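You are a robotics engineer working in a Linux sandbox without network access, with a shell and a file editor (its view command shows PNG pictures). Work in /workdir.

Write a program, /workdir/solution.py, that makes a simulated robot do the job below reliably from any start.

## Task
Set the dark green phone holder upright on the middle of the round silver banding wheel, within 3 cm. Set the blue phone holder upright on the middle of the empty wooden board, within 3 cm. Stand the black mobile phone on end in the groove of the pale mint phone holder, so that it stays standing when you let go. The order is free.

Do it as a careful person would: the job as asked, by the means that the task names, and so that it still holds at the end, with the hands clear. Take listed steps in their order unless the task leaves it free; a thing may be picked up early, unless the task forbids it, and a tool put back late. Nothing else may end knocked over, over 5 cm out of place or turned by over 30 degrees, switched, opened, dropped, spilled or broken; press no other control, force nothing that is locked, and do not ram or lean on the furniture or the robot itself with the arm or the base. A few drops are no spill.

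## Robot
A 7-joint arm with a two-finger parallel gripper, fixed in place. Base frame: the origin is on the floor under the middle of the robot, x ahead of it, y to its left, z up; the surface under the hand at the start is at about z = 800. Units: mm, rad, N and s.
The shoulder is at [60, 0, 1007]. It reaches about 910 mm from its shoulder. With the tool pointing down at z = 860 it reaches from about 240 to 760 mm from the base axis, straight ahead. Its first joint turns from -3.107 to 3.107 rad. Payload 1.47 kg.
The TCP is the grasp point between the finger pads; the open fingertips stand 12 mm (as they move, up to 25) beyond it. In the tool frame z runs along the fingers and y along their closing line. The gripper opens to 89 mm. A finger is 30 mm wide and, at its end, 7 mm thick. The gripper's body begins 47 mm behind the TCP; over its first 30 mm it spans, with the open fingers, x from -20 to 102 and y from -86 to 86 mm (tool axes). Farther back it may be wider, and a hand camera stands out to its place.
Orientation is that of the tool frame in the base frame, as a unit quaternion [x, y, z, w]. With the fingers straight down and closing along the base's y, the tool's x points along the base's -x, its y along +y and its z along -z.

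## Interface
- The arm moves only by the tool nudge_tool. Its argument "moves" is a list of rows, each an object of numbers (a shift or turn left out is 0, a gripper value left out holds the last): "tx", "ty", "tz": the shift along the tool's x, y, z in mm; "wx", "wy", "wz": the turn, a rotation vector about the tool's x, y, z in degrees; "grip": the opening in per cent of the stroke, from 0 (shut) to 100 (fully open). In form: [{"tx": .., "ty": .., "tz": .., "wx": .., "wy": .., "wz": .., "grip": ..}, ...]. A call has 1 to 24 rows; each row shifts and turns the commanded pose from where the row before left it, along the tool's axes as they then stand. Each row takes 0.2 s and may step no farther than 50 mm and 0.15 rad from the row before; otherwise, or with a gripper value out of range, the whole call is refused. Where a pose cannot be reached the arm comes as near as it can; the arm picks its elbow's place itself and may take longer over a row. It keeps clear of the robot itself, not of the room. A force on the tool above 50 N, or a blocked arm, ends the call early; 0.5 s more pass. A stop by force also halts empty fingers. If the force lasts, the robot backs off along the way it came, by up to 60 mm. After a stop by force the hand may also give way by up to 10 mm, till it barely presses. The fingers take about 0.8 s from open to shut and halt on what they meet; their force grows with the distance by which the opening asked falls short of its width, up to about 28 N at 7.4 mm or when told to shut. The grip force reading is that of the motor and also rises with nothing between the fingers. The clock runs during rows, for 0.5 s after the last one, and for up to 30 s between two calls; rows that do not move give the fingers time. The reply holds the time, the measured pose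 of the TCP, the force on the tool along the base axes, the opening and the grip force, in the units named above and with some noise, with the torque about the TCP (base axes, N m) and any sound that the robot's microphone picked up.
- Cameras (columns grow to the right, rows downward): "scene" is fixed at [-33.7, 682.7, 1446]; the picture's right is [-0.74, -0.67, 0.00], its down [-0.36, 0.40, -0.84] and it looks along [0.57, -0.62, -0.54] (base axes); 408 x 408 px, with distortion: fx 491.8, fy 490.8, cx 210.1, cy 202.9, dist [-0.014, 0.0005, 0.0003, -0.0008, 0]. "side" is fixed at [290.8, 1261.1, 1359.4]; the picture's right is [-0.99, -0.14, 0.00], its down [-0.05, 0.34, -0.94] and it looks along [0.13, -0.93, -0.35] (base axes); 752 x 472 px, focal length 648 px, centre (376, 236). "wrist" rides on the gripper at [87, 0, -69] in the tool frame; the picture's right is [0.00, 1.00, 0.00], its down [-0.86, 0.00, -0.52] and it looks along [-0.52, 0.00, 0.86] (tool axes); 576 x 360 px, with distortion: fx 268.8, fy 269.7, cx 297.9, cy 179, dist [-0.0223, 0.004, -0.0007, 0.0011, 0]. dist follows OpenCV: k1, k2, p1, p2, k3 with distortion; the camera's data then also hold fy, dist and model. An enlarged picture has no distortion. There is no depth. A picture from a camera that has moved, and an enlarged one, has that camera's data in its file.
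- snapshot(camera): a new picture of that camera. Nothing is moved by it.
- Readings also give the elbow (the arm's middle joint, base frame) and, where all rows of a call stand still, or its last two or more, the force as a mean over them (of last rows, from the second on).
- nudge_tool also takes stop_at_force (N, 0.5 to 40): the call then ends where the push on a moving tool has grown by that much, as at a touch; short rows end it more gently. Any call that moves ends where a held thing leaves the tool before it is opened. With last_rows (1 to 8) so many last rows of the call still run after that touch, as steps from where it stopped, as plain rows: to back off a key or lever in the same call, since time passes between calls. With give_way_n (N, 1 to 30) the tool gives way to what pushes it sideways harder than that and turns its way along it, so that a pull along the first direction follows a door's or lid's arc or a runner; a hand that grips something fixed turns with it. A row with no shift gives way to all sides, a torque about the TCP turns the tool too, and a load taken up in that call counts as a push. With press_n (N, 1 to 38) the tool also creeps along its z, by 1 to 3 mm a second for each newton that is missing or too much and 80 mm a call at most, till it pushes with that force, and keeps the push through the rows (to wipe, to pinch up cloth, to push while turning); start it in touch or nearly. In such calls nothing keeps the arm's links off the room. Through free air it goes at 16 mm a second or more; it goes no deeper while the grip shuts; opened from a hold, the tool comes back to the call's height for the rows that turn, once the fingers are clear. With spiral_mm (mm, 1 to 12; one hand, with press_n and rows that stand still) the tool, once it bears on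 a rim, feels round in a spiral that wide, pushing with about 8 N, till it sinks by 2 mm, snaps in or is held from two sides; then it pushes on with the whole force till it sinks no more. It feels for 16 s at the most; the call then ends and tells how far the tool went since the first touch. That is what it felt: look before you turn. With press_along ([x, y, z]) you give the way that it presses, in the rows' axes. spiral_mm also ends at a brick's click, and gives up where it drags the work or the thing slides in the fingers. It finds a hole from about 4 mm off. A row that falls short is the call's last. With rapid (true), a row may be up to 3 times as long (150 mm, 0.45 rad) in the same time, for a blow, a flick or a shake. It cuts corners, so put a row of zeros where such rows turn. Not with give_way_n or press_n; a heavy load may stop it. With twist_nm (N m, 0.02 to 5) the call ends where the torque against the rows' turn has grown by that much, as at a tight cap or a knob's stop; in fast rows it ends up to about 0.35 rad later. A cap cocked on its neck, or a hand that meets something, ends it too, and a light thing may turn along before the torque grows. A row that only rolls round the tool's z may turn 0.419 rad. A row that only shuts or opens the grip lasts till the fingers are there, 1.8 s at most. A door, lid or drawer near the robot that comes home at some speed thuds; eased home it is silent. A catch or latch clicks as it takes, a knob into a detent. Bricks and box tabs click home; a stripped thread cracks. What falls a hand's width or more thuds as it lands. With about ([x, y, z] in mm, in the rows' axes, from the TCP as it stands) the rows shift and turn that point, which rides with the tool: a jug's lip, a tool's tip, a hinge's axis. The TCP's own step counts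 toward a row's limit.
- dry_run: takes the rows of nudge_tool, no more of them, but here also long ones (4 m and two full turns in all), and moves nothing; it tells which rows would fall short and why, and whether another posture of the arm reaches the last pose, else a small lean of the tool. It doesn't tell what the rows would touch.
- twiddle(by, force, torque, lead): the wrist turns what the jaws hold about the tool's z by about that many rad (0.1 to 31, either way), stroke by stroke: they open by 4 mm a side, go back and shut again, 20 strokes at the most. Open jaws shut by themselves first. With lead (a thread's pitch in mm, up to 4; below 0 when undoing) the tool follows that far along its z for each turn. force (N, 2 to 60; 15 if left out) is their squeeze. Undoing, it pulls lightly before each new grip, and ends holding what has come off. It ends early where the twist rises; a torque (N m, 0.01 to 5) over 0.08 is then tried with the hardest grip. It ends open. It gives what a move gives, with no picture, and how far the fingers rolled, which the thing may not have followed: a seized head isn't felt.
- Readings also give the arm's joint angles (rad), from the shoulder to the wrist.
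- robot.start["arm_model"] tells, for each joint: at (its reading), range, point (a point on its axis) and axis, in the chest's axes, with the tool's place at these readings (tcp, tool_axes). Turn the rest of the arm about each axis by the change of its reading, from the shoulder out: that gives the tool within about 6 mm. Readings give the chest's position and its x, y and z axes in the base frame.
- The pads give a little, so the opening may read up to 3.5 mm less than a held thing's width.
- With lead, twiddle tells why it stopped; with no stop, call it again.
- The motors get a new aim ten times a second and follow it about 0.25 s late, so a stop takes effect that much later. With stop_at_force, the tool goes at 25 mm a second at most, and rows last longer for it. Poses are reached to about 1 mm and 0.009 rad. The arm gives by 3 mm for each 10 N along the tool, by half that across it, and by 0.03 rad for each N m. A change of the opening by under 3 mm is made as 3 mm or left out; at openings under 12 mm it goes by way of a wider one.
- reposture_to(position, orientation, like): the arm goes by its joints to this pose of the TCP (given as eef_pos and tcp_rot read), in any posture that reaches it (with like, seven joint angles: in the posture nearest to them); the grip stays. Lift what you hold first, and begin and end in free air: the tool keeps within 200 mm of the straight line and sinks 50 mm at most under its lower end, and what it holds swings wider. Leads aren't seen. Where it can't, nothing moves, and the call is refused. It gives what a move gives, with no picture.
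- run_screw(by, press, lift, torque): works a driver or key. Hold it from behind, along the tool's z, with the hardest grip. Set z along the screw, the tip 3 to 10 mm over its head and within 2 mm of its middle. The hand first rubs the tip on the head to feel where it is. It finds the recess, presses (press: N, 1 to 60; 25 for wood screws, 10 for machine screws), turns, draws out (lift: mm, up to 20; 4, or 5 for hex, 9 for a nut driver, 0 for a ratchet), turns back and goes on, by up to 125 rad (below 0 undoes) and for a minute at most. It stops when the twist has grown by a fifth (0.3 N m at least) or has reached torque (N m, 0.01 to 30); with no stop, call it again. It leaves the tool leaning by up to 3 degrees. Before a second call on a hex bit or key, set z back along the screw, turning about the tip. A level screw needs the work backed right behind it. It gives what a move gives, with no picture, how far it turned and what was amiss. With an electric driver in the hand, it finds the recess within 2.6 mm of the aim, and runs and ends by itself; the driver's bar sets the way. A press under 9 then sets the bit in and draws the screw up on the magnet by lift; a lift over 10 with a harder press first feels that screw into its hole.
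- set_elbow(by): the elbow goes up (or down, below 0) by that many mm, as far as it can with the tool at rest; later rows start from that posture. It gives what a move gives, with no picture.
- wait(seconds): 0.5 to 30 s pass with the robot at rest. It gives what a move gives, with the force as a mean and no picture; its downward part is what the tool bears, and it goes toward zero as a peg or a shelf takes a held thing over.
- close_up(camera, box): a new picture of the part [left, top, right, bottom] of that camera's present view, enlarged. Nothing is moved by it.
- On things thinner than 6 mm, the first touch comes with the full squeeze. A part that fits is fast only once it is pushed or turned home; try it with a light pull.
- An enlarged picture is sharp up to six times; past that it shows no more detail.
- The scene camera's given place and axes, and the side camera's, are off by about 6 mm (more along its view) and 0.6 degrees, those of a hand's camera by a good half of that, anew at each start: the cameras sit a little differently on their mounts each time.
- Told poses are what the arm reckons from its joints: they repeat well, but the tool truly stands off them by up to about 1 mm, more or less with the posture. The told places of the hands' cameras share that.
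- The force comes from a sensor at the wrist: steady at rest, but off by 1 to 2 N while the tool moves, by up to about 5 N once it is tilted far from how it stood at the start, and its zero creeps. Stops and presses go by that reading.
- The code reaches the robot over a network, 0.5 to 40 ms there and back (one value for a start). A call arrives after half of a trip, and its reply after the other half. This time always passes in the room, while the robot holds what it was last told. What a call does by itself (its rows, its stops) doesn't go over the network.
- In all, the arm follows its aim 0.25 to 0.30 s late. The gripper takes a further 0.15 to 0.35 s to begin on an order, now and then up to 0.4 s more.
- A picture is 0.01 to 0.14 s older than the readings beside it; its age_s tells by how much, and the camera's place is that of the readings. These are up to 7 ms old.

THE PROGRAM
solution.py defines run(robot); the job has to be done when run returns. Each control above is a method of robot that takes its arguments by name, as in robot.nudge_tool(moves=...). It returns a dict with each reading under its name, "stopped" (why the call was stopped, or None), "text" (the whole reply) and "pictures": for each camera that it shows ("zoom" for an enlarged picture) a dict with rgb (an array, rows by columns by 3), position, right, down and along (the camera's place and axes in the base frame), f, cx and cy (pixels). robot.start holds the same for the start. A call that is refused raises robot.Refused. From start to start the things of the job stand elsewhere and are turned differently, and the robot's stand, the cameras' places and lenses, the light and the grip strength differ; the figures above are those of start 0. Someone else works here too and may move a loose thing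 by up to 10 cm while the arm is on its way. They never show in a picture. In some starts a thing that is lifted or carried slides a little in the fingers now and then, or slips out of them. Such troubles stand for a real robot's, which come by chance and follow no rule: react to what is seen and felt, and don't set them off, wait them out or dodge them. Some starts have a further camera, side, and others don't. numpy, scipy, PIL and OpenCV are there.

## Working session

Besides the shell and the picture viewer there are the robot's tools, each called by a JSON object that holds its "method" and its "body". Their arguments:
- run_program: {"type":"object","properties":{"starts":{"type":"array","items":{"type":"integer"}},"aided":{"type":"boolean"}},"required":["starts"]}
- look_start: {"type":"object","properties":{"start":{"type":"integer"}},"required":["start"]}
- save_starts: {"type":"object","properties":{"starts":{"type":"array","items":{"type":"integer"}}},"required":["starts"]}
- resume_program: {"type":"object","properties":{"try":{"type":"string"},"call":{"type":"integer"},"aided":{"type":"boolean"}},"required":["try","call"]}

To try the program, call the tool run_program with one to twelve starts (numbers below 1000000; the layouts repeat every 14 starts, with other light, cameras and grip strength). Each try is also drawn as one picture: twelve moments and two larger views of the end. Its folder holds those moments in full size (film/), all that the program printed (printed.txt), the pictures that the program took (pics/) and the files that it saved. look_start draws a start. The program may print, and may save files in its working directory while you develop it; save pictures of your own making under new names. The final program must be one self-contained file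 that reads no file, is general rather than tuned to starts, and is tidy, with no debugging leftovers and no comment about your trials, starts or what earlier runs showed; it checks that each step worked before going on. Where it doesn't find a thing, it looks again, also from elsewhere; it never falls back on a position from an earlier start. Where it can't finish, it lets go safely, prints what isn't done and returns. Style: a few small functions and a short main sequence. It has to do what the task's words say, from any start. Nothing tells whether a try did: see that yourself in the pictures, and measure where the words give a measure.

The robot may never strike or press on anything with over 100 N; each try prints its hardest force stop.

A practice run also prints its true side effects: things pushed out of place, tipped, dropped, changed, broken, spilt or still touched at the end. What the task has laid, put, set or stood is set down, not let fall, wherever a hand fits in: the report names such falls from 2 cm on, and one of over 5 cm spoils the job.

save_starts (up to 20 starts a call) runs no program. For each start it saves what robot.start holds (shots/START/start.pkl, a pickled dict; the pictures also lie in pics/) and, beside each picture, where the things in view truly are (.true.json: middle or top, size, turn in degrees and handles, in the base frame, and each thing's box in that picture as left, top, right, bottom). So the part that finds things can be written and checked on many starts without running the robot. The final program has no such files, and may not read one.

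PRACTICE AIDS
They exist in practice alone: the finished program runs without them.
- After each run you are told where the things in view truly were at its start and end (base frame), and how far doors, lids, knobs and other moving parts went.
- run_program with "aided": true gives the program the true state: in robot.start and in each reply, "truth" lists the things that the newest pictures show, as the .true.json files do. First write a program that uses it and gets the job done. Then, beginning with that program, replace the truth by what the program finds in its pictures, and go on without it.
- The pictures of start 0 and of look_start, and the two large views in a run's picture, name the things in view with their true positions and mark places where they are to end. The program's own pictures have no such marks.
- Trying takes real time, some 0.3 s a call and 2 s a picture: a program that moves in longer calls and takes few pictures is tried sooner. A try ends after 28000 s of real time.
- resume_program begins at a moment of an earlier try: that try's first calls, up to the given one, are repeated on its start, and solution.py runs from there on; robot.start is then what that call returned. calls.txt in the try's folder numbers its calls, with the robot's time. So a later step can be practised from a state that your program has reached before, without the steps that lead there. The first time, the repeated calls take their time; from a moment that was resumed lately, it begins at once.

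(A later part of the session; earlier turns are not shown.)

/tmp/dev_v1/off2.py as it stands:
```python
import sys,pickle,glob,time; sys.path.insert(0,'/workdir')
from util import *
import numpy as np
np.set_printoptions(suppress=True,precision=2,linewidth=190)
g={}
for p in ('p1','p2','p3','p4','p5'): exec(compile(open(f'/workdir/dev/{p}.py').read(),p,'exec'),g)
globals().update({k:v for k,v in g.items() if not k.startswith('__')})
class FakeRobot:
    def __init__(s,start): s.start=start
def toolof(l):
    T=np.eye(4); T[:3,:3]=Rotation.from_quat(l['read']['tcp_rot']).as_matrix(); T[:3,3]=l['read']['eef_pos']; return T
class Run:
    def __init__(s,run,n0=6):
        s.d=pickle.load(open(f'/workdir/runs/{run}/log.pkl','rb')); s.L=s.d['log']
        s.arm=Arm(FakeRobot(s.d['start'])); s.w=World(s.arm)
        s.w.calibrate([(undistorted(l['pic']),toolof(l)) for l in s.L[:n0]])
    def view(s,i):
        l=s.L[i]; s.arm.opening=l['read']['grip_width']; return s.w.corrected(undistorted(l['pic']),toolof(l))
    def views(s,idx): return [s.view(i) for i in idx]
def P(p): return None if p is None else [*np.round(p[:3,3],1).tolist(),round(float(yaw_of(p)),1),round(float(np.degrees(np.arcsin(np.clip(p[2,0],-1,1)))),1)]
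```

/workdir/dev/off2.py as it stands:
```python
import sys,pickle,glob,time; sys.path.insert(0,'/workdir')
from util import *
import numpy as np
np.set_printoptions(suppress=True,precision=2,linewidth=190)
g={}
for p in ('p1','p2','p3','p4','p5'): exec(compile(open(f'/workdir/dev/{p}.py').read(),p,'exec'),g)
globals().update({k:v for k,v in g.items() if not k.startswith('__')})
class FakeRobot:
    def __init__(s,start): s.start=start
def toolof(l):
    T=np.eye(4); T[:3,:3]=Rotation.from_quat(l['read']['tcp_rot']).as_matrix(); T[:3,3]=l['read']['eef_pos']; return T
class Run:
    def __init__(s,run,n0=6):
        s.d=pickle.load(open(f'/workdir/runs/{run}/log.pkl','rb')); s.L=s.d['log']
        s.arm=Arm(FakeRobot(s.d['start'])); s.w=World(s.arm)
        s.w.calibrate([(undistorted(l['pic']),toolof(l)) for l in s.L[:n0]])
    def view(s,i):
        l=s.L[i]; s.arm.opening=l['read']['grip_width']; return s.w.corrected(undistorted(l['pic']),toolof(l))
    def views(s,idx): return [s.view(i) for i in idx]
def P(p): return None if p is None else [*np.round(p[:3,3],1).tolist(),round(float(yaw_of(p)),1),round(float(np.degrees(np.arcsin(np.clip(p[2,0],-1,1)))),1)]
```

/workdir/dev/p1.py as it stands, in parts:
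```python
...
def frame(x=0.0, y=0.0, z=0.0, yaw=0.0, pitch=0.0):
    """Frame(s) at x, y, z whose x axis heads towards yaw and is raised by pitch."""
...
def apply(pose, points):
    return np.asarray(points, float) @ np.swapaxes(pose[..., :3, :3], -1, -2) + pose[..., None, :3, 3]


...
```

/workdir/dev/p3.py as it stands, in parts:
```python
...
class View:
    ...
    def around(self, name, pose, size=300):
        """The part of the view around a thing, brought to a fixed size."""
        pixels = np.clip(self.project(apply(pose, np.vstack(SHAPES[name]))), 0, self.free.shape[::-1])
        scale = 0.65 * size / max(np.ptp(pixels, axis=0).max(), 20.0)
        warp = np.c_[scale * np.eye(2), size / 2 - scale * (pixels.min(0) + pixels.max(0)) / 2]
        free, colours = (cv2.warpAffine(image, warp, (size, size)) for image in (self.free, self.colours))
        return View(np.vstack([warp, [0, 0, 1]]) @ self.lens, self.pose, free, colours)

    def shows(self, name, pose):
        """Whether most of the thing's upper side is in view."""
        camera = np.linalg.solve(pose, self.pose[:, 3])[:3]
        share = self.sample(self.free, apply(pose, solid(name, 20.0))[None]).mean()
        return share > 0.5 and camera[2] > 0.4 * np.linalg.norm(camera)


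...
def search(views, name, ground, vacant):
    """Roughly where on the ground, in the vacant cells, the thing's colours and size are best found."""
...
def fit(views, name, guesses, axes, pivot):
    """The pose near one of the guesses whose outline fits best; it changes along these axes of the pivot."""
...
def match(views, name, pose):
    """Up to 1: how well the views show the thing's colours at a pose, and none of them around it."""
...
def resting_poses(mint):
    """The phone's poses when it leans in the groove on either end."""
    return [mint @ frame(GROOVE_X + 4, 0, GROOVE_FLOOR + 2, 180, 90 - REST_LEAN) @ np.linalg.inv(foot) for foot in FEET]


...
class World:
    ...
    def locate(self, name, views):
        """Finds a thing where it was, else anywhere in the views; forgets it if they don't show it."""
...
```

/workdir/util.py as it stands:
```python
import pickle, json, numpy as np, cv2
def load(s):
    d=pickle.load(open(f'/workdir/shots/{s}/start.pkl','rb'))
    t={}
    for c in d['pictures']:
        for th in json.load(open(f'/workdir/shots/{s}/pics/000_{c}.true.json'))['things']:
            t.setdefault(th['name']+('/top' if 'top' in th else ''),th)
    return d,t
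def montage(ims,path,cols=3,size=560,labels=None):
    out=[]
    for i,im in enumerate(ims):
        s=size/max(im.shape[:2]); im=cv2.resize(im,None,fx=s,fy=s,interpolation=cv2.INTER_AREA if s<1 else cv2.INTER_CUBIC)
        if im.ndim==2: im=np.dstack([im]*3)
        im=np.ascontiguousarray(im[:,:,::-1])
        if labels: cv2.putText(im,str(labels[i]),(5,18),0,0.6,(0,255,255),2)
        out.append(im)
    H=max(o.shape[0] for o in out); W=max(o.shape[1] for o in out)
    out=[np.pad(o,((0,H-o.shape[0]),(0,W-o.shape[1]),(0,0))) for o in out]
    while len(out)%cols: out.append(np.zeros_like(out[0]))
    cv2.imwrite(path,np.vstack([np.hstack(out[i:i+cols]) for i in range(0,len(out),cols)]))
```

{"method": "run_program", "body": {"starts": [0,1,2,3,4,5,6], "aided": true}}

```text
start 0: the program ran to its end; ended at 90 s after 70 calls; force stops 0; side effects: none; picture: runs/010_start0/film.png
truly, at the start (base frame, mm): dark green phone holder middle [589.0, 169.0, 817.0], turned -41.0 degrees; banding wheel top top [640.0, -170.0, 860.0], turned -90.0 degrees; blue phone holder middle [715.0, 147.0, 818.0], turned 52.0 degrees; ware board top [344.0, 82.0, 812.0], turned 90.0 degrees; mobile phone middle [556.0, 351.0, 805.0], turned -8.0 degrees; mint phone holder groove top [430.0, 350.0, 806.0], turned -90.0 degrees; banding wheel middle [640.0, -170.0, 854.0], turned to 0.0 degrees (shut 0.0, open 360.0); bisque phone holder middle [500.0, -349.0, 818.0], turned -10.0 degrees; ware board middle [344.0, 82.0, 806.0], turned 90.0 degrees; banding wheel base middle [640.0, -170.0, 820.0], turned -90.0 degrees; needle tool middle [561.0, 21.0, 805.0], turned -138.0 degrees; damp clay phone holder middle [639.0, -351.0, 819.0], turned 10.0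 degrees
truly, at the end (base frame, mm): dark green phone holder middle [589.0, 169.0, 817.0], turned -41.0 degrees; banding wheel top top [640.0, -170.0, 860.0], turned -90.0 degrees; blue phone holder middle [715.0, 147.0, 818.0], turned 52.0 degrees; ware board top [344.0, 82.0, 812.0], turned 90.0 degrees; mobile phone middle [562.0, 346.0, 806.0], turned 1.0 degrees; mint phone holder groove top [430.0, 350.0, 806.0], turned -90.0 degrees; needle tool middle [561.0, 21.0, 805.0], turned -138.0 degrees; lime green phone holder middle [775.0, 325.0, 820.0], turned -171.0 degrees; mint phone holder middle [430.0, 358.0, 820.0], turned -90.0 degrees; banding wheel middle [640.0, -170.0, 854.0], turned to 0.0 degrees (shut 0.0, open 360.0); lime glaze jar lid middle [965.0, 220.0, 889.0], turned -90.0 degrees; mint glaze jar lid middle [973.0, 105.0, 889.0], turned -96.0 degrees; ware board middle [344.0, 82.0, 806.0], turned 90.0 degrees; black glaze brush middle [814.0, -75.0, 806.0], turned -87.0 degrees; banding wheel base middle [640.0, -170.0, 820.0], turned -90.0 degrees
truly, parts that move: banding wheel turns from 0 (shut) to 360 (open) degrees: 0 at the start, 0 to 0 on the way, 0 at the end; kiln door latch turns from 0 (shut) to 90 (open) degrees: -0 at the start, -0 to -0 on the way, -0 at the end; kiln power switch turns from -12 (shut) to 12 (open) degrees: -12 at the start, -12 to -12 on the way, -12 at the end; volume down button slides from 0 (shut) to 1 (open) mm: -0 at the start, -0 to -0 on the way, -0 at the end; volume up button slides from 0 (shut) to 1 (open) mm: -0 at the start, -0 to -0 on the way, -0 at the end; phone side button slides from 0 (shut) to 1 (open) mm: -0 at the start, -0 to -0 on the way, -0 at the end
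  stopped 42 stopped in row 8: the held thing left the tool; the commande
Setback: a move was stopped: stopped in row 8: the held thing left the tool; the commanded pose is now the measured one
Not done: the phone is not on the mint holder.

start 1: the program ran to its end; ended at 103 s after 82 calls; force stops 0; side effects: none; picture: runs/010_start1/film.png
truly, at the start (base frame, mm): dark green phone holder middle [705.0, 256.0, 817.0], turned 82.0 degrees; banding wheel top top [690.0, -170.0, 860.0], turned -90.0 degrees; blue phone holder middle [753.0, 76.0, 818.0], turned 134.0 degrees; ware board top [368.0, -89.0, 812.0], turned -85.0 degrees; mobile phone middle [565.0, 178.0, 805.0], turned -35.0 degrees; mint phone holder groove top [480.0, 350.0, 806.0], turned -90.0 degrees; ware board middle [368.0, -89.0, 806.0], turned -85.0 degrees; needle tool middle [611.0, 21.0, 805.0], turned -138.0 degrees; banding wheel middle [690.0, -170.0, 854.0], turned to 0.0 degrees (shut 0.0, open 360.0); banding wheel base middle [690.0, -170.0, 820.0], turned -90.0 degrees
truly, at the end (base frame, mm): dark green phone holder middle [705.0, 256.0, 817.0], turned 82.0 degrees; banding wheel top top [690.0, -170.0, 860.0], turned -90.0 degrees; blue phone holder middle [753.0, 76.0, 818.0], turned 134.0 degrees; ware board top [368.0, -89.0, 812.0], turned -85.0 degrees; mobile phone middle [479.0, 433.0, 829.0], turned -6.0 degrees; mint phone holder groove top [480.0, 349.0, 806.0], turned -90.0 degrees; needle tool middle [611.0, 21.0, 805.0], turned -138.0 degrees; mint phone holder middle [480.0, 357.0, 820.0], turned -90.0 degrees; lime green phone holder middle [825.0, 325.0, 820.0], turned -171.0 degrees; banding wheel middle [690.0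, -170.0, 854.0], turned to 0.0 degrees (shut 0.0, open 360.0)
truly, parts that move: banding wheel turns from 0 (shut) to 360 (open) degrees: 0 at the start, 0 to 0 on the way, 0 at the end; kiln door latch turns from 0 (shut) to 90 (open) degrees: -0 at the start, -0 to -0 on the way, -0 at the end; volume up button slides from 0 (shut) to 1 (open) mm: -0 at the start, -0 to -0 on the way, -0 at the end; volume down button slides from 0 (shut) to 1 (open) mm: -0 at the start, -0 to -0 on the way, -0 at the end; phone side button slides from 0 (shut) to 1 (open) mm: -0 at the start, -0 to -0 on the way, -0 at the end
dropping at 20 [480.1, 425.8, 881.1, 90.3, 14.6]
Setback: dropped
Not done: the phone is not on the mint holder.

start 2: the program ran to its end; ended at 103 s after 77 calls; force stops 0; side effects: none; picture: runs/010_start2/film.png
truly, at the start (base frame, mm): dark green phone holder middle [734.0, 132.0, 817.0], turned 74.0 degrees; banding wheel top top [640.0, -120.0, 860.0], turned -90.0 degrees; blue phone holder middle [695.0, 250.0, 818.0], turned 4.0 degrees; ware board top [316.0, 61.0, 812.0], turned -84.0 degrees; mobile phone middle [586.0, 305.0, 806.0], turned -3.0 degrees; mint phone holder groove top [430.0, 400.0, 806.0], turned -90.0 degrees; bisque phone holder middle [500.0, -299.0, 818.0], turned -10.0 degrees; banding wheel middle [640.0, -120.0, 854.0], turned to 0.0 degrees (shut 0.0, open 360.0); damp clay phone holder middle [640.0, -301.0, 819.0], turned 10.0 degrees; banding wheel base middle [640.0, -120.0, 820.0], turned -90.0 degrees; ware board middle [316.0, 61.0, 806.0], turned -84.0 degrees; phone charging pad middle [580.0, -465.0, 805.0], turned -90.0 degrees; needle tool middle [561.0, 71.0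, 805.0], turned -138.0 degrees
truly, at the end (base frame, mm): dark green phone holder middle [734.0, 132.0, 817.0], turned 74.0 degrees; banding wheel top top [640.0, -120.0, 860.0], turned -90.0 degrees; blue phone holder middle [695.0, 250.0, 818.0], turned 4.0 degrees; ware board top [316.0, 61.0, 812.0], turned -84.0 degrees; mobile phone middle [419.0, 468.0, 831.0], turned -7.0 degrees; mint phone holder groove top [429.0, 396.0, 806.0], turned -86.0 degrees; needle tool middle [561.0, 71.0, 805.0], turned -138.0 degrees; banding wheel middle [640.0, -120.0, 854.0], turned to 0.0 degrees (shut 0.0, open 360.0); lime green phone holder middle [775.0, 375.0, 820.0], turned -171.0 degrees; black glaze brush middle [814.0, -25.0, 806.0], turned -87.0 degrees; banding wheel base middle [640.0, -120.0, 820.0], turned -90.0 degrees; mint glaze jar lid middle [973.0, 155.0, 889.0], turned -96.0 degrees; lime glaze jar lid middle [965.0, 270.0, 889.0], turned -90.0 degrees; red glaze brush middle [859.0, -20.0, 806.0], turned -82.0 degrees; mint phone holder middle [429.0, 404.0, 820.0], turned -86.0 degrees; ware board middle [316.0, 61.0, 806.0], turned -84.0 degrees
truly, parts that move: banding wheel turns from 0 (shut) to 360 (open) degrees: 0 at the start, 0 to 0 on the way, 0 at the end; kiln power switch turns from -12 (shut) to 12 (open) degrees: -12 at the start, -12 to -12 on the way, -12 at the end; volume down button slides from 0 (shut) to 1 (open) mm: -0 at the start, -0 to -0 on the way, -0 at the end; phone side button slides from 0 (shut) to 1 (open) mm: -0 at the start, -0 to -0 on the way, -0 at the end; volume up button slides from 0 (shut) to 1 (open) mm: -0 at the start, -0 to -0 on the way, -0 at the end
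dropping at 21 [429.7, 470.4, 898.2, 89.7, 28.4]
Setback: dropped
Done: both holders are in place and the phone stands in the groove.

start 3: the program ran to its end; ended at 71 s after 54 calls; force stops 0; side effects: none; picture: runs/010_start3/film.png
truly, at the start (base frame, mm): dark green phone holder middle [729.0, 236.0, 817.0], turned -93.0 degrees; banding wheel top top [690.0, -170.0, 860.0], turned -90.0 degrees; blue phone holder middle [765.0, -5.0, 818.0], turned -25.0 degrees; ware board top [351.0, -98.0, 812.0], turned -168.0 degrees; mobile phone middle [636.0, 255.0, 806.0], turned -3.0 degrees; mint phone holder groove top [480.0, 350.0, 806.0], turned -90.0 degrees; mint phone holder middle [480.0, 358.0, 820.0], turned -90.0 degrees
truly, at the end (base frame, mm): dark green phone holder middle [729.0, 236.0, 817.0], turned -93.0 degrees; banding wheel top top [690.0, -170.0, 860.0], turned -90.0 degrees; blue phone holder middle [765.0, -5.0, 818.0], turned -25.0 degrees; ware board top [351.0, -98.0, 812.0], turned -168.0 degrees; mobile phone middle [636.0, 255.0, 806.0], turned -3.0 degrees; mint phone holder groove top [480.0, 350.0, 806.0], turned -90.0 degrees; needle tool middle [611.0, 21.0, 805.0], turned -138.0 degrees; mint phone holder middle [480.0, 358.0, 820.0], turned -90.0 degrees; lime green phone holder middle [825.0, 325.0, 820.0], turned -171.0 degrees; banding wheel middle [690.0, -170.0, 854.0], turned to 0.0 degrees (shut 0.0, open 360.0)
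truly, parts that move: banding wheel turns from 0 (shut) to 360 (open) degrees: 0 at the start, 0 to 0 on the way, 0 at the end; kiln door latch turns from 0 (shut) to 90 (open) degrees: -0 at the start, -0 to -0 on the way, -0 at the end; kiln power switch turns from -12 (shut) to 12 (open) degrees: -12 at the start, -12 to -12 on the way, -12 at the end
Setback: there is no room or reach to grip the phone
Not done: the phone is not on the mint holder.

start 4: the program ran to its end; ended at 114 s after 84 calls; force stops 0; side effects: none; picture: runs/010_start4/film.png
truly, at the start (base frame, mm): dark green phone holder middle [803.0, 158.0, 817.0], turned -138.0 degrees; banding wheel top top [640.0, -220.0, 860.0], turned -90.0 degrees; blue phone holder middle [709.0, 37.0, 818.0], turned -118.0 degrees; ware board top [352.0, -94.0, 812.0], turned -99.0 degrees; mobile phone middle [581.0, 351.0, 805.0], turned 143.0 degrees; mint phone holder groove top [430.0, 300.0, 806.0], turned -90.0 degrees; ware board middle [352.0, -94.0, 806.0], turned -99.0 degrees; banding wheel middle [640.0, -220.0, 854.0], turned to 0.0 degrees (shut 0.0, open 360.0); bisque phone holder middle [500.0, -399.0, 818.0], turned -10.0 degrees; banding wheel base middle [640.0, -220.0, 820.0], turned -90.0 degrees; needle tool middle [561.0, -29.0, 805.0], turned -138.0 degrees; damp clay phone holder middle [639.0, -401.0, 819.0], turned 10.0 degrees
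truly, at the end (base frame, mm): dark green phone holder middle [803.0, 158.0, 817.0], turned -138.0 degrees; banding wheel top top [640.0, -220.0, 860.0], turned -90.0 degrees; blue phone holder middle [709.0, 37.0, 818.0], turned -118.0 degrees; ware board top [352.0, -94.0, 812.0], turned -99.0 degrees; mobile phone middle [402.0, 377.0, 829.0], turned -1.0 degrees; mint phone holder groove top [431.0, 293.0, 806.0], turned -97.0 degrees; needle tool middle [561.0, -29.0, 805.0], turned -138.0 degrees; lime green phone holder middle [775.0, 275.0, 820.0], turned -171.0 degrees; mint phone holder middle [432.0, 301.0, 820.0], turned -97.0 degrees; lime glaze jar lid middle [965.0, 170.0, 889.0], turned -90.0 degrees; phone side button middle [440.0, 398.0, 823.0], slid to -0.0 (shut 0.0, open 1.0); mint glaze jar lid middle [973.0, 55.0, 889.0], turned -96.0 degrees; green glaze jar lid middle [973.0, 285.0, 889.0], turned -81.0 degrees; lime glaze jar middle [965.0, 170.0, 846.0], turned -90.0 degrees
truly, parts that move: banding wheel turns from 0 (shut) to 360 (open) degrees: 0 at the start, 0 to 0 on the way, 0 at the end; kiln door latch turns from 0 (shut) to 90 (open) degrees: -0 at the start, -0 to -0 on the way, -0 at the end; phone side button slides from 0 (shut) to 1 (open) mm: -0 at the start, -0 to -0 on the way, -0 at the end; volume down button slides from 0 (shut) to 1 (open) mm: -0 at the start, -0 to -0 on the way, -0 at the end; volume up button slides from 0 (shut) to 1 (open) mm: -0 at the start, -0 to -0 on the way, -0 at the end
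dropping at 23 [431.0, 345.3, 928.0, 89.2, 57.0]
Setback: dropped
Not done: the phone is not on the mint holder.

start 5: the program ran to its end; ended at 112 s after 83 calls; force stops 0; side effects: none; picture: runs/010_start5/film.png
truly, at the start (base frame, mm): dark green phone holder middle [693.0, -21.0, 817.0], turned 113.0 degrees; banding wheel top top [640.0, -220.0, 860.0], turned -90.0 degrees; blue phone holder middle [600.0, 184.0, 818.0], turned 40.0 degrees; ware board top [322.0, -73.0, 812.0], turned -93.0 degrees; mobile phone middle [620.0, 327.0, 805.0], turned -125.0 degrees; mint phone holder groove top [430.0, 300.0, 806.0], turned -90.0 degrees; mint phone holder middle [430.0, 308.0, 820.0], turned -90.0 degrees; ware board middle [322.0, -73.0, 806.0], turned -93.0 degrees; needle tool middle [561.0, -29.0, 805.0], turned -138.0 degrees
truly, at the end (base frame, mm): dark green phone holder middle [693.0, -21.0, 817.0], turned 113.0 degrees; banding wheel top top [640.0, -220.0, 860.0], turned -90.0 degrees; blue phone holder middle [600.0, 184.0, 818.0], turned 40.0 degrees; ware board top [322.0, -73.0, 812.0], turned -93.0 degrees; mobile phone middle [438.0, 326.0, 878.0], turned 0.0 degrees; mint phone holder groove top [430.0, 299.0, 806.0], turned -90.0 degrees; needle tool middle [561.0, -29.0, 805.0], turned -138.0 degrees; lime green phone holder middle [775.0, 275.0, 820.0], turned -171.0 degrees; mint phone holder middle [430.0, 308.0, 820.0], turned -90.0 degrees; lime glaze jar lid middle [965.0, 170.0, 889.0], turned -90.0 degrees; mint glaze jar lid middle [973.0, 55.0, 889.0], turned -96.0 degrees; green glaze jar lid middle [973.0, 285.0, 889.0], turned -81.0 degrees; lime glaze jar middle [965.0, 170.0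, 846.0], turned -90.0 degrees
truly, parts that move: banding wheel turns from 0 (shut) to 360 (open) degrees: 0 at the start, 0 to 0 on the way, 0 at the end; phone side button slides from 0 (shut) to 1 (open) mm: -0 at the start, -0 to -0 on the way, -0 at the end; volume down button slides from 0 (shut) to 1 (open) mm: -0 at the start, -0 to -0 on the way, -0 at the end; volume up button slides from 0 (shut) to 1 (open) mm: -0 at the start, -0 to -0 on the way, -0 at the end
dropping at 25 [428.9, 310.9, 942.5, 87.5, 86.0]
Setback: dropped
Done: both holders are in place and the phone stands in the groove.

start 6: the program ran to its end; ended at 100 s after 79 calls; force stops 0; side effects: none; picture: runs/010_start6/film.png
truly, at the start (base frame, mm): dark green phone holder middle [704.0, 264.0, 817.0], turned -92.0 degrees; banding wheel top top [640.0, -120.0, 860.0], turned -90.0 degrees; blue phone holder middle [807.0, 194.0, 818.0], turned 81.0 degrees; ware board top [304.0, 114.0, 812.0], turned -106.0 degrees; mobile phone middle [551.0, 263.0, 805.0], turned -32.0 degrees; mint phone holder groove top [430.0, 400.0, 806.0], turned -90.0 degrees; banding wheel middle [640.0, -120.0, 854.0], turned to 0.0 degrees (shut 0.0, open 360.0); banding wheel base middle [640.0, -120.0, 820.0], turned -90.0 degrees; bisque phone holder middle [500.0, -299.0, 818.0], turned -10.0 degrees; needle tool middle [561.0, 71.0, 805.0], turned -138.0 degrees; ware board middle [304.0, 114.0, 806.0], turned -106.0 degrees; damp clay phone holder middle [639.0, -301.0, 819.0], turned 10.0 degrees; black glaze brush middle [814.0, -25.0, 806.0], turned -87.0 degrees; bisque test tile middle [780.0, -270.0, 803.0], turned -86.0 degrees
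truly, at the end (base frame, mm): dark green phone holder middle [704.0, 264.0, 817.0], turned -92.0 degrees; banding wheel top top [640.0, -120.0, 860.0], turned -90.0 degrees; blue phone holder middle [807.0, 194.0, 818.0], turned 81.0 degrees; ware board top [304.0, 114.0, 812.0], turned -106.0 degrees; mobile phone middle [454.0, 485.0, 829.0], turned 1.0 degrees; mint phone holder groove top [431.0, 400.0, 806.0], turned -90.0 degrees; needle tool middle [561.0, 71.0, 805.0], turned -138.0 degrees; banding wheel middle [640.0, -120.0, 854.0], turned to 0.0 degrees (shut 0.0, open 360.0); lime green phone holder middle [775.0, 375.0, 820.0], turned -171.0 degrees; black glaze brush middle [814.0, -25.0, 806.0], turned -87.0 degrees; banding wheel base middle [640.0, -120.0, 820.0], turned -90.0 degrees; mint glaze jar lid middle [973.0, 155.0, 889.0], turned -96.0 degrees; lime glaze jar lid middle [965.0, 270.0, 889.0], turned -90.0 degrees; red glaze brush middle [859.0, -20.0, 806.0], turned -82.0 degrees; mint phone holder middle [431.0, 408.0, 820.0], turned -90.0 degrees; ware board middle [304.0, 114.0, 806.0], turned -106.0 degrees
truly, parts that move: banding wheel turns from 0 (shut) to 360 (open) degrees: 0 at the start, 0 to 0 on the way, 0 at the end; kiln door latch turns from 0 (shut) to 90 (open) degrees: -0 at the start, -0 to -0 on the way, -0 at the end; kiln power switch turns from -12 (shut) to 12 (open) degrees: -12 at the start, -12 to -12 on the way, -12 at the end; phone side button slides from 0 (shut) to 1 (open) mm: -0 at the start, -0 to -0 on the way, -0 at the end; volume down button slides from 0 (shut) to 1 (open) mm: -0 at the start, -0 to -0 on the way, -0 at the end; volume up button slides from 0 (shut) to 1 (open) mm: -0 at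 the start, -0 to -0 on the way, -0 at the end
dropping at 15 [454.7, 435.1, 861.6, 83.4, 0.6]
Setback: dropped
Not done: the phone is not on the mint holder.
```

```bash
cd /workdir; for s in 1 2 4 6; do grep "standing\|locate phone\|locate mint" runs/010_start$s/events.txt | tail -5; done; python3 - <<'EOF'
import sys,pickle; sys.path.insert(0,'/workdir')
from util import *
ims=[];lab=[]
for s in (1,2,4,6):
    d=pickle.load(open(f'runs/010_start{s}/log.pkl','rb')); L=d['log']
    i0=[i for i,l in enumerate(L) if l['read']['grip_width']<80][-1]+1
    for k in (0,5,6): ims.append(L[i0+k]['pic']['rgb']); lab.append(f'{s}:{i0+k}')
    print(s,i0,len(L),[t for t in L[i0]['truth'] if t['name']=='mobile phone'])
montage(ims,'/tmp/m.png',cols=3,size=576,labels=lab)
EOF
```

```text
32 48.7 locate phone 1 [564.6, 176.9, 800.0, 54.9, 0.0] 0.83
36 52.1 locate phone 1 [564.9, 176.9, 800.0, 55.1, 0.0] 0.81
82 103.3 standing False None 0.41
82 103.3 locate phone 8 [474.0, 432.3, 800.0, 79.6, 0.0] 0.62
82 103.3 locate mint 8 [479.7, 355.2, 800.0, -90.2, 0.0] 0.58
23 27.0 locate mint 7 [427.5, 409.5, 800.0, -90.0, 0.0] 0.91
27 44.0 locate mint 1 [429.3, 408.6, 800.0, -90.2, 0.0] 0.95
32 51.1 locate phone 1 [585.5, 304.9, 800.0, 86.6, 0.0] 0.81
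36 54.6 locate phone 1 [585.8, 304.7, 800.0, 86.6, 0.0] 0.81
77 102.6 standing True [416.7, 437.5, 876.1, -105.0, -66.0] 0.46
32 52.7 locate phone 1 [583.1, 351.8, 800.0, -127.5, 0.0] 0.79
36 56.3 locate phone 1 [582.9, 352.1, 800.0, -127.4, 0.0] 0.76
84 113.6 standing False None 0.42
84 113.6 locate phone 8 [396.4, 380.8, 800.0, 84.8, 0.0] 0.61
84 113.6 locate mint 8 [432.0, 300.7, 800.0, -96.3, 0.0] 0.79
32 49.1 locate phone 1 [551.2, 262.9, 800.0, 58.2, 0.0] 0.83
36 52.5 locate phone 1 [550.4, 262.6, 800.0, 57.9, 0.0] 0.78
79 99.6 standing False None 0.5
79 99.6 locate phone 8 [448.2, 492.3, 800.0, 85.2, 0.0] 0.58
79 99.6 locate mint 8 [431.6, 410.1, 800.0, -90.5, 0.0] 0.66
1 14 22 [{'name': 'mobile phone', 'centre': [479.0, 433.0, 829.0], 'size': [77.0, 154.0, 11.0], 'yaw': -6.0, 'tilt': 18, 'foot_top_z': [799.0, 859.0]}]
2 13 21 [{'name': 'mobile phone', 'centre': [419.0, 468.0, 831.0], 'size': [77.0, 154.0, 11.0], 'yaw': -7.0, 'tilt': 19, 'foot_top_z': [799.0, 864.0]}]
4 15 23 [{'name': 'mobile phone', 'centre': [402.0, 377.0, 829.0], 'size': [77.0, 154.0, 11.0], 'yaw': -1.0, 'tilt': 19, 'foot_top_z': [800.0, 859.0]}]
6 13 21 [{'name': 'mobile phone', 'centre': [454.0, 485.0, 829.0], 'size': [77.0, 154.0, 11.0], 'yaw': 1.0, 'tilt': 18, 'foot_top_z': [800.0, 858.0]}]
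```

View /tmp/m.png

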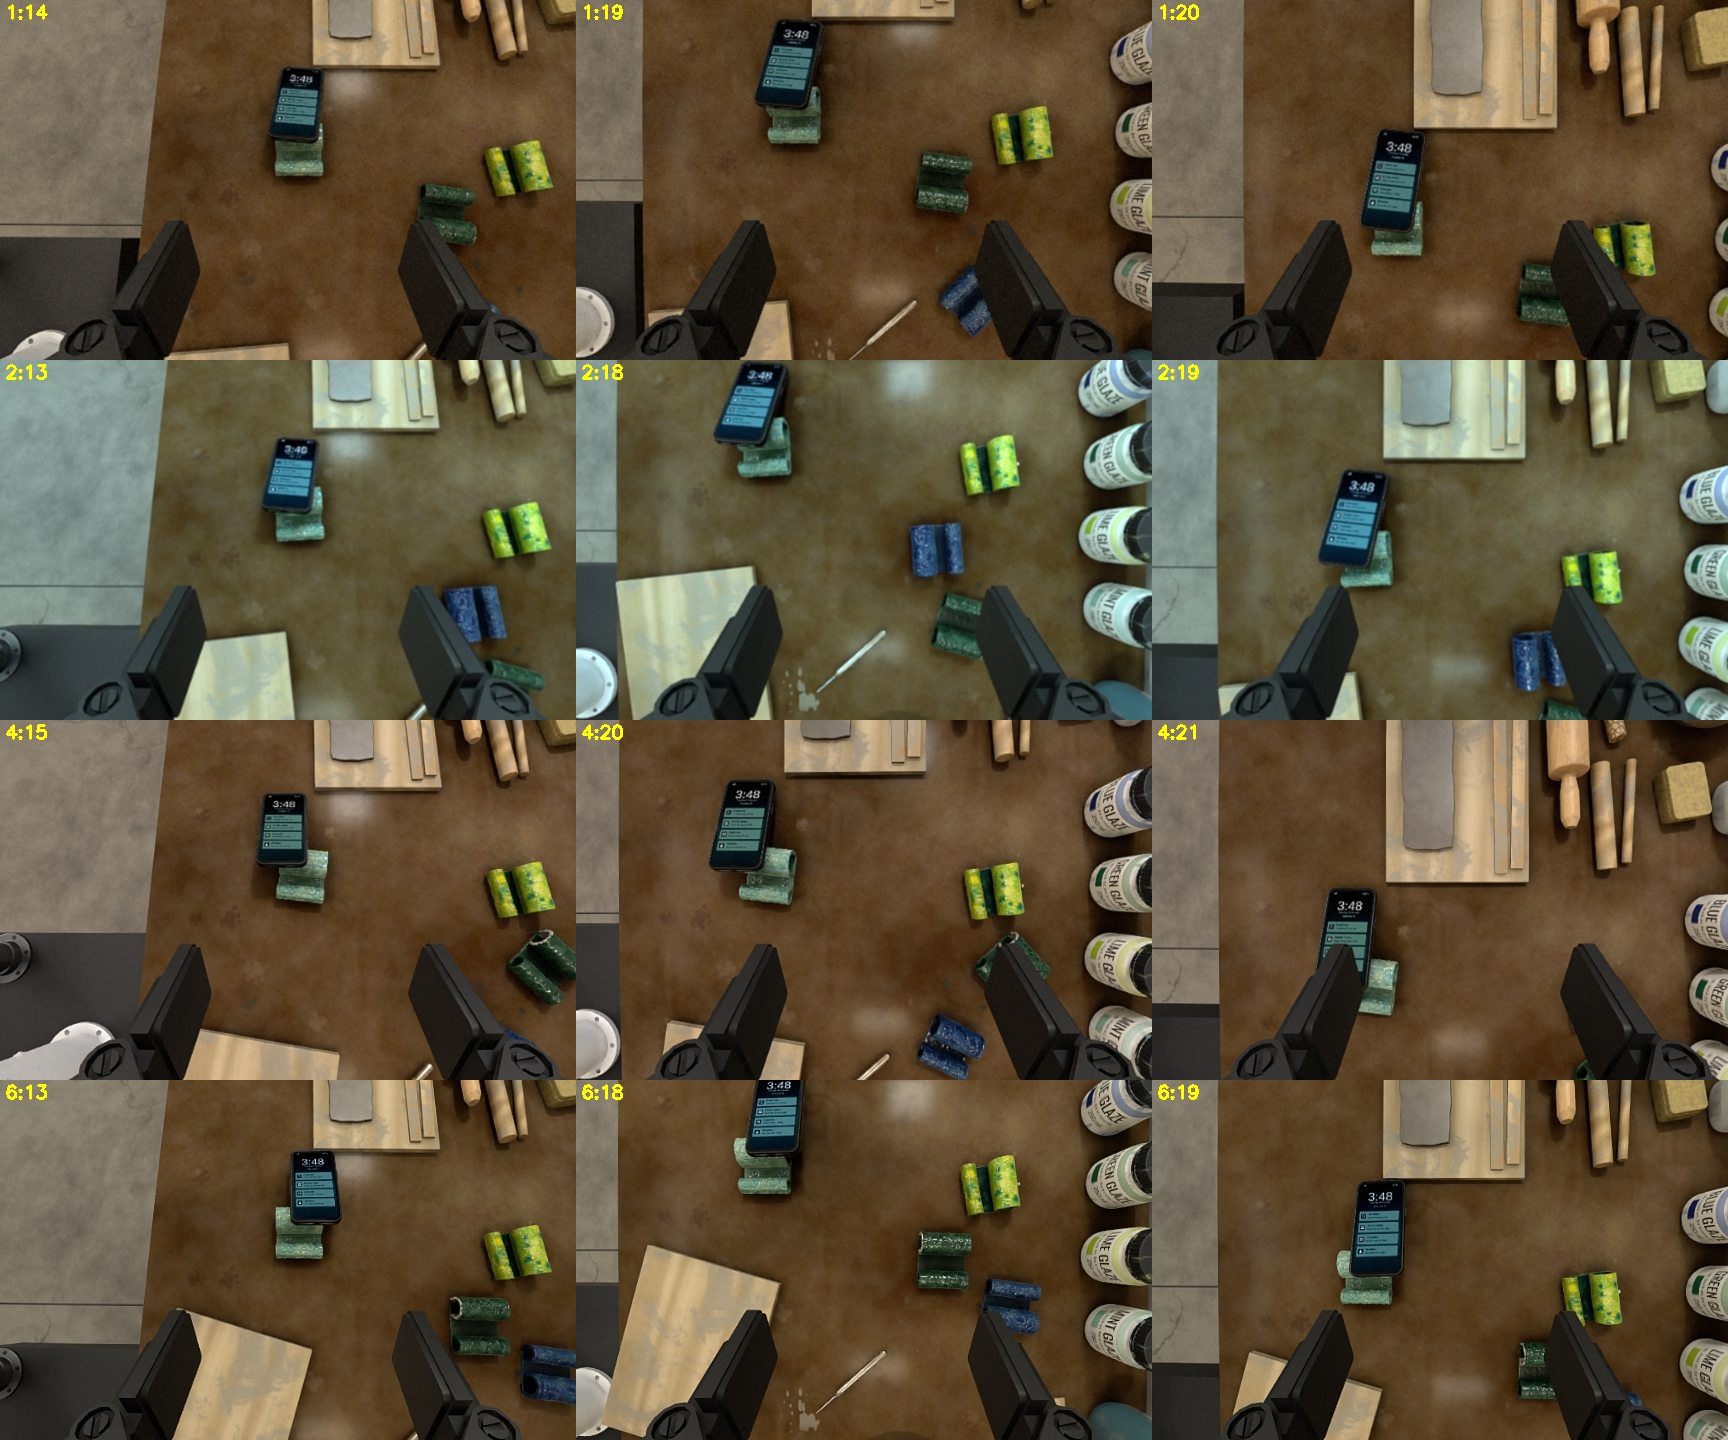

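```bash
cd /workdir; cat > /tmp/a.py <<'EOF'
import sys; sys.path.insert(0,'/workdir/dev')
from off2 import *
import re,ast
def tilted(views,guess):
    views=[v.around('phone',guess) for v in views if v.shows('phone',guess)]
    pose=fit(views,'phone',[guess],list(range(6)),guess)
    return round(float(match(views,'phone',pose)),2),len(views),P(pose),round(float(np.degrees(np.arccos(pose[2,2]))),1)
for s in (1,2,4,6,5,0):
    r=Run(f'010_start{s}',7); n=len(r.L); V=r.views(range(n-8,n))
    mint=[ast.literal_eval(re.search(r'\[.*?\]',l).group()) for l in open(f'runs/010_start{s}/events.txt') if 'locate mint 1' in l][0]
    r.w.poses['mint']=frame(*mint[:4])
    t0=time.time(); ok=r.w.locate('phone',V)
    print(s,[(t['centre'],t['yaw']+90,t.get('tilt')) for l in r.L[n-8:] for t in l['truth'] if t['name']=='mobile phone'][:1],P(r.w.poses.get('phone')))
    for gs in ([r.w.poses['phone']] if ok else [])+resting_poses(r.w.poses['mint']): 
        o=tilted(V,gs); print('    ',o,apply(frame(*o[2]),[[0,0,5.5]])[0],round(time.time()-t0,1))
EOF
python3 /tmp/a.py
```

```text
1 [([479.0, 433.0, 829.0], 84.0, 18)] [474.0, 432.3, 800.0, 79.6, 0.0]
     (0.87, 3, [478.4, 430.7, 822.3, 83.7, -18.6], 18.7) [478.59 432.44 827.51] 2.8
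     (0.49, 2, [480.6, 441.5, 842.2, 74.4, 18.5], 39.3) [480.13 439.82 847.42] 3.4
     (0.58, 2, [475.1, 419.2, 832.5, -124.7, -66.7], 72.0) [472.22 415.05 834.68] 4.1
2 [([419.0, 468.0, 831.0], 83.0, 19)] [409.0, 475.7, 800.0, 75.3, 0.0]
     (0.85, 3, [417.0, 468.0, 825.2, 82.5, -20.3], 20.5) [417.25 469.89 830.36] 2.8
     (0.48, 2, [415.9, 479.8, 825.9, 58.1, 56.9], 64.4) [413.47 475.89 828.9 ] 3.4
     (0.55, 2, [411.0, 464.7, 815.3, -121.2, -59.8], 66.0) [408.54 460.63 818.07] 4.1
4 [([402.0, 377.0, 829.0], 89.0, 19)] [396.4, 380.8, 800.0, 84.8, 0.0]
     (0.87, 3, [402.3, 374.3, 824.7, 89.6, -19.8], 19.8) [402.31 376.16 829.87] 2.8
     (0.48, 2, [397.2, 378.1, 825.7, 53.2, 43.3], 69.3) [394.94 375.08 829.7 ] 3.4
     (0.48, 2, [396.3, 369.5, 801.5, -103.9, -51.4], 54.9) [395.27 365.33 804.93] 4.0
6 [([454.0, 485.0, 829.0], 91.0, 18)] [448.2, 492.3, 800.0, 85.2, 0.0]
     (0.88, 3, [455.2, 485.8, 824.2, 91.1, -18.0], 18.0) [455.17 487.5  829.43] 2.8
     (0.43, 2, [455.5, 471.6, 878.9, 83.0, 70.1], 70.6) [454.87 466.47 880.77] 3.4
     (0.57, 2, [455.1, 477.2, 829.1, -93.2, -71.5], 71.5) [454.81 471.99 830.85] 4.0
5 [([438.0, 326.0, 878.0], 90.0, 66)] None
     (0.73, 2, [435.2, 332.5, 873.4, 88.2, 65.8], 65.8) [435.04 327.49 875.65] 2.6
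     (0.43, 2, [433.8, 322.2, 847.6, -94.2, -64.8], 64.9) [433.44 317.24 849.94] 3.0
0 [([562.0, 346.0, 806.0], 91.0, 0)] [563.8, 346.9, 800.0, 90.8, 0.0]
     (0.87, 3, [563.8, 346.9, 800.0, 90.8, -0.1], 0.1) [563.8  346.91 805.5 ] 2.5
     (-0.0, 2, [427.5, 363.6, 889.7, -84.9, 73.7], 106.3) [427.03 368.86 891.24] 3.0
     (-0.0, 2, [423.2, 369.9, 850.3, 116.9, -72.1], 106.8) [420.83 374.57 851.99] 3.7
```

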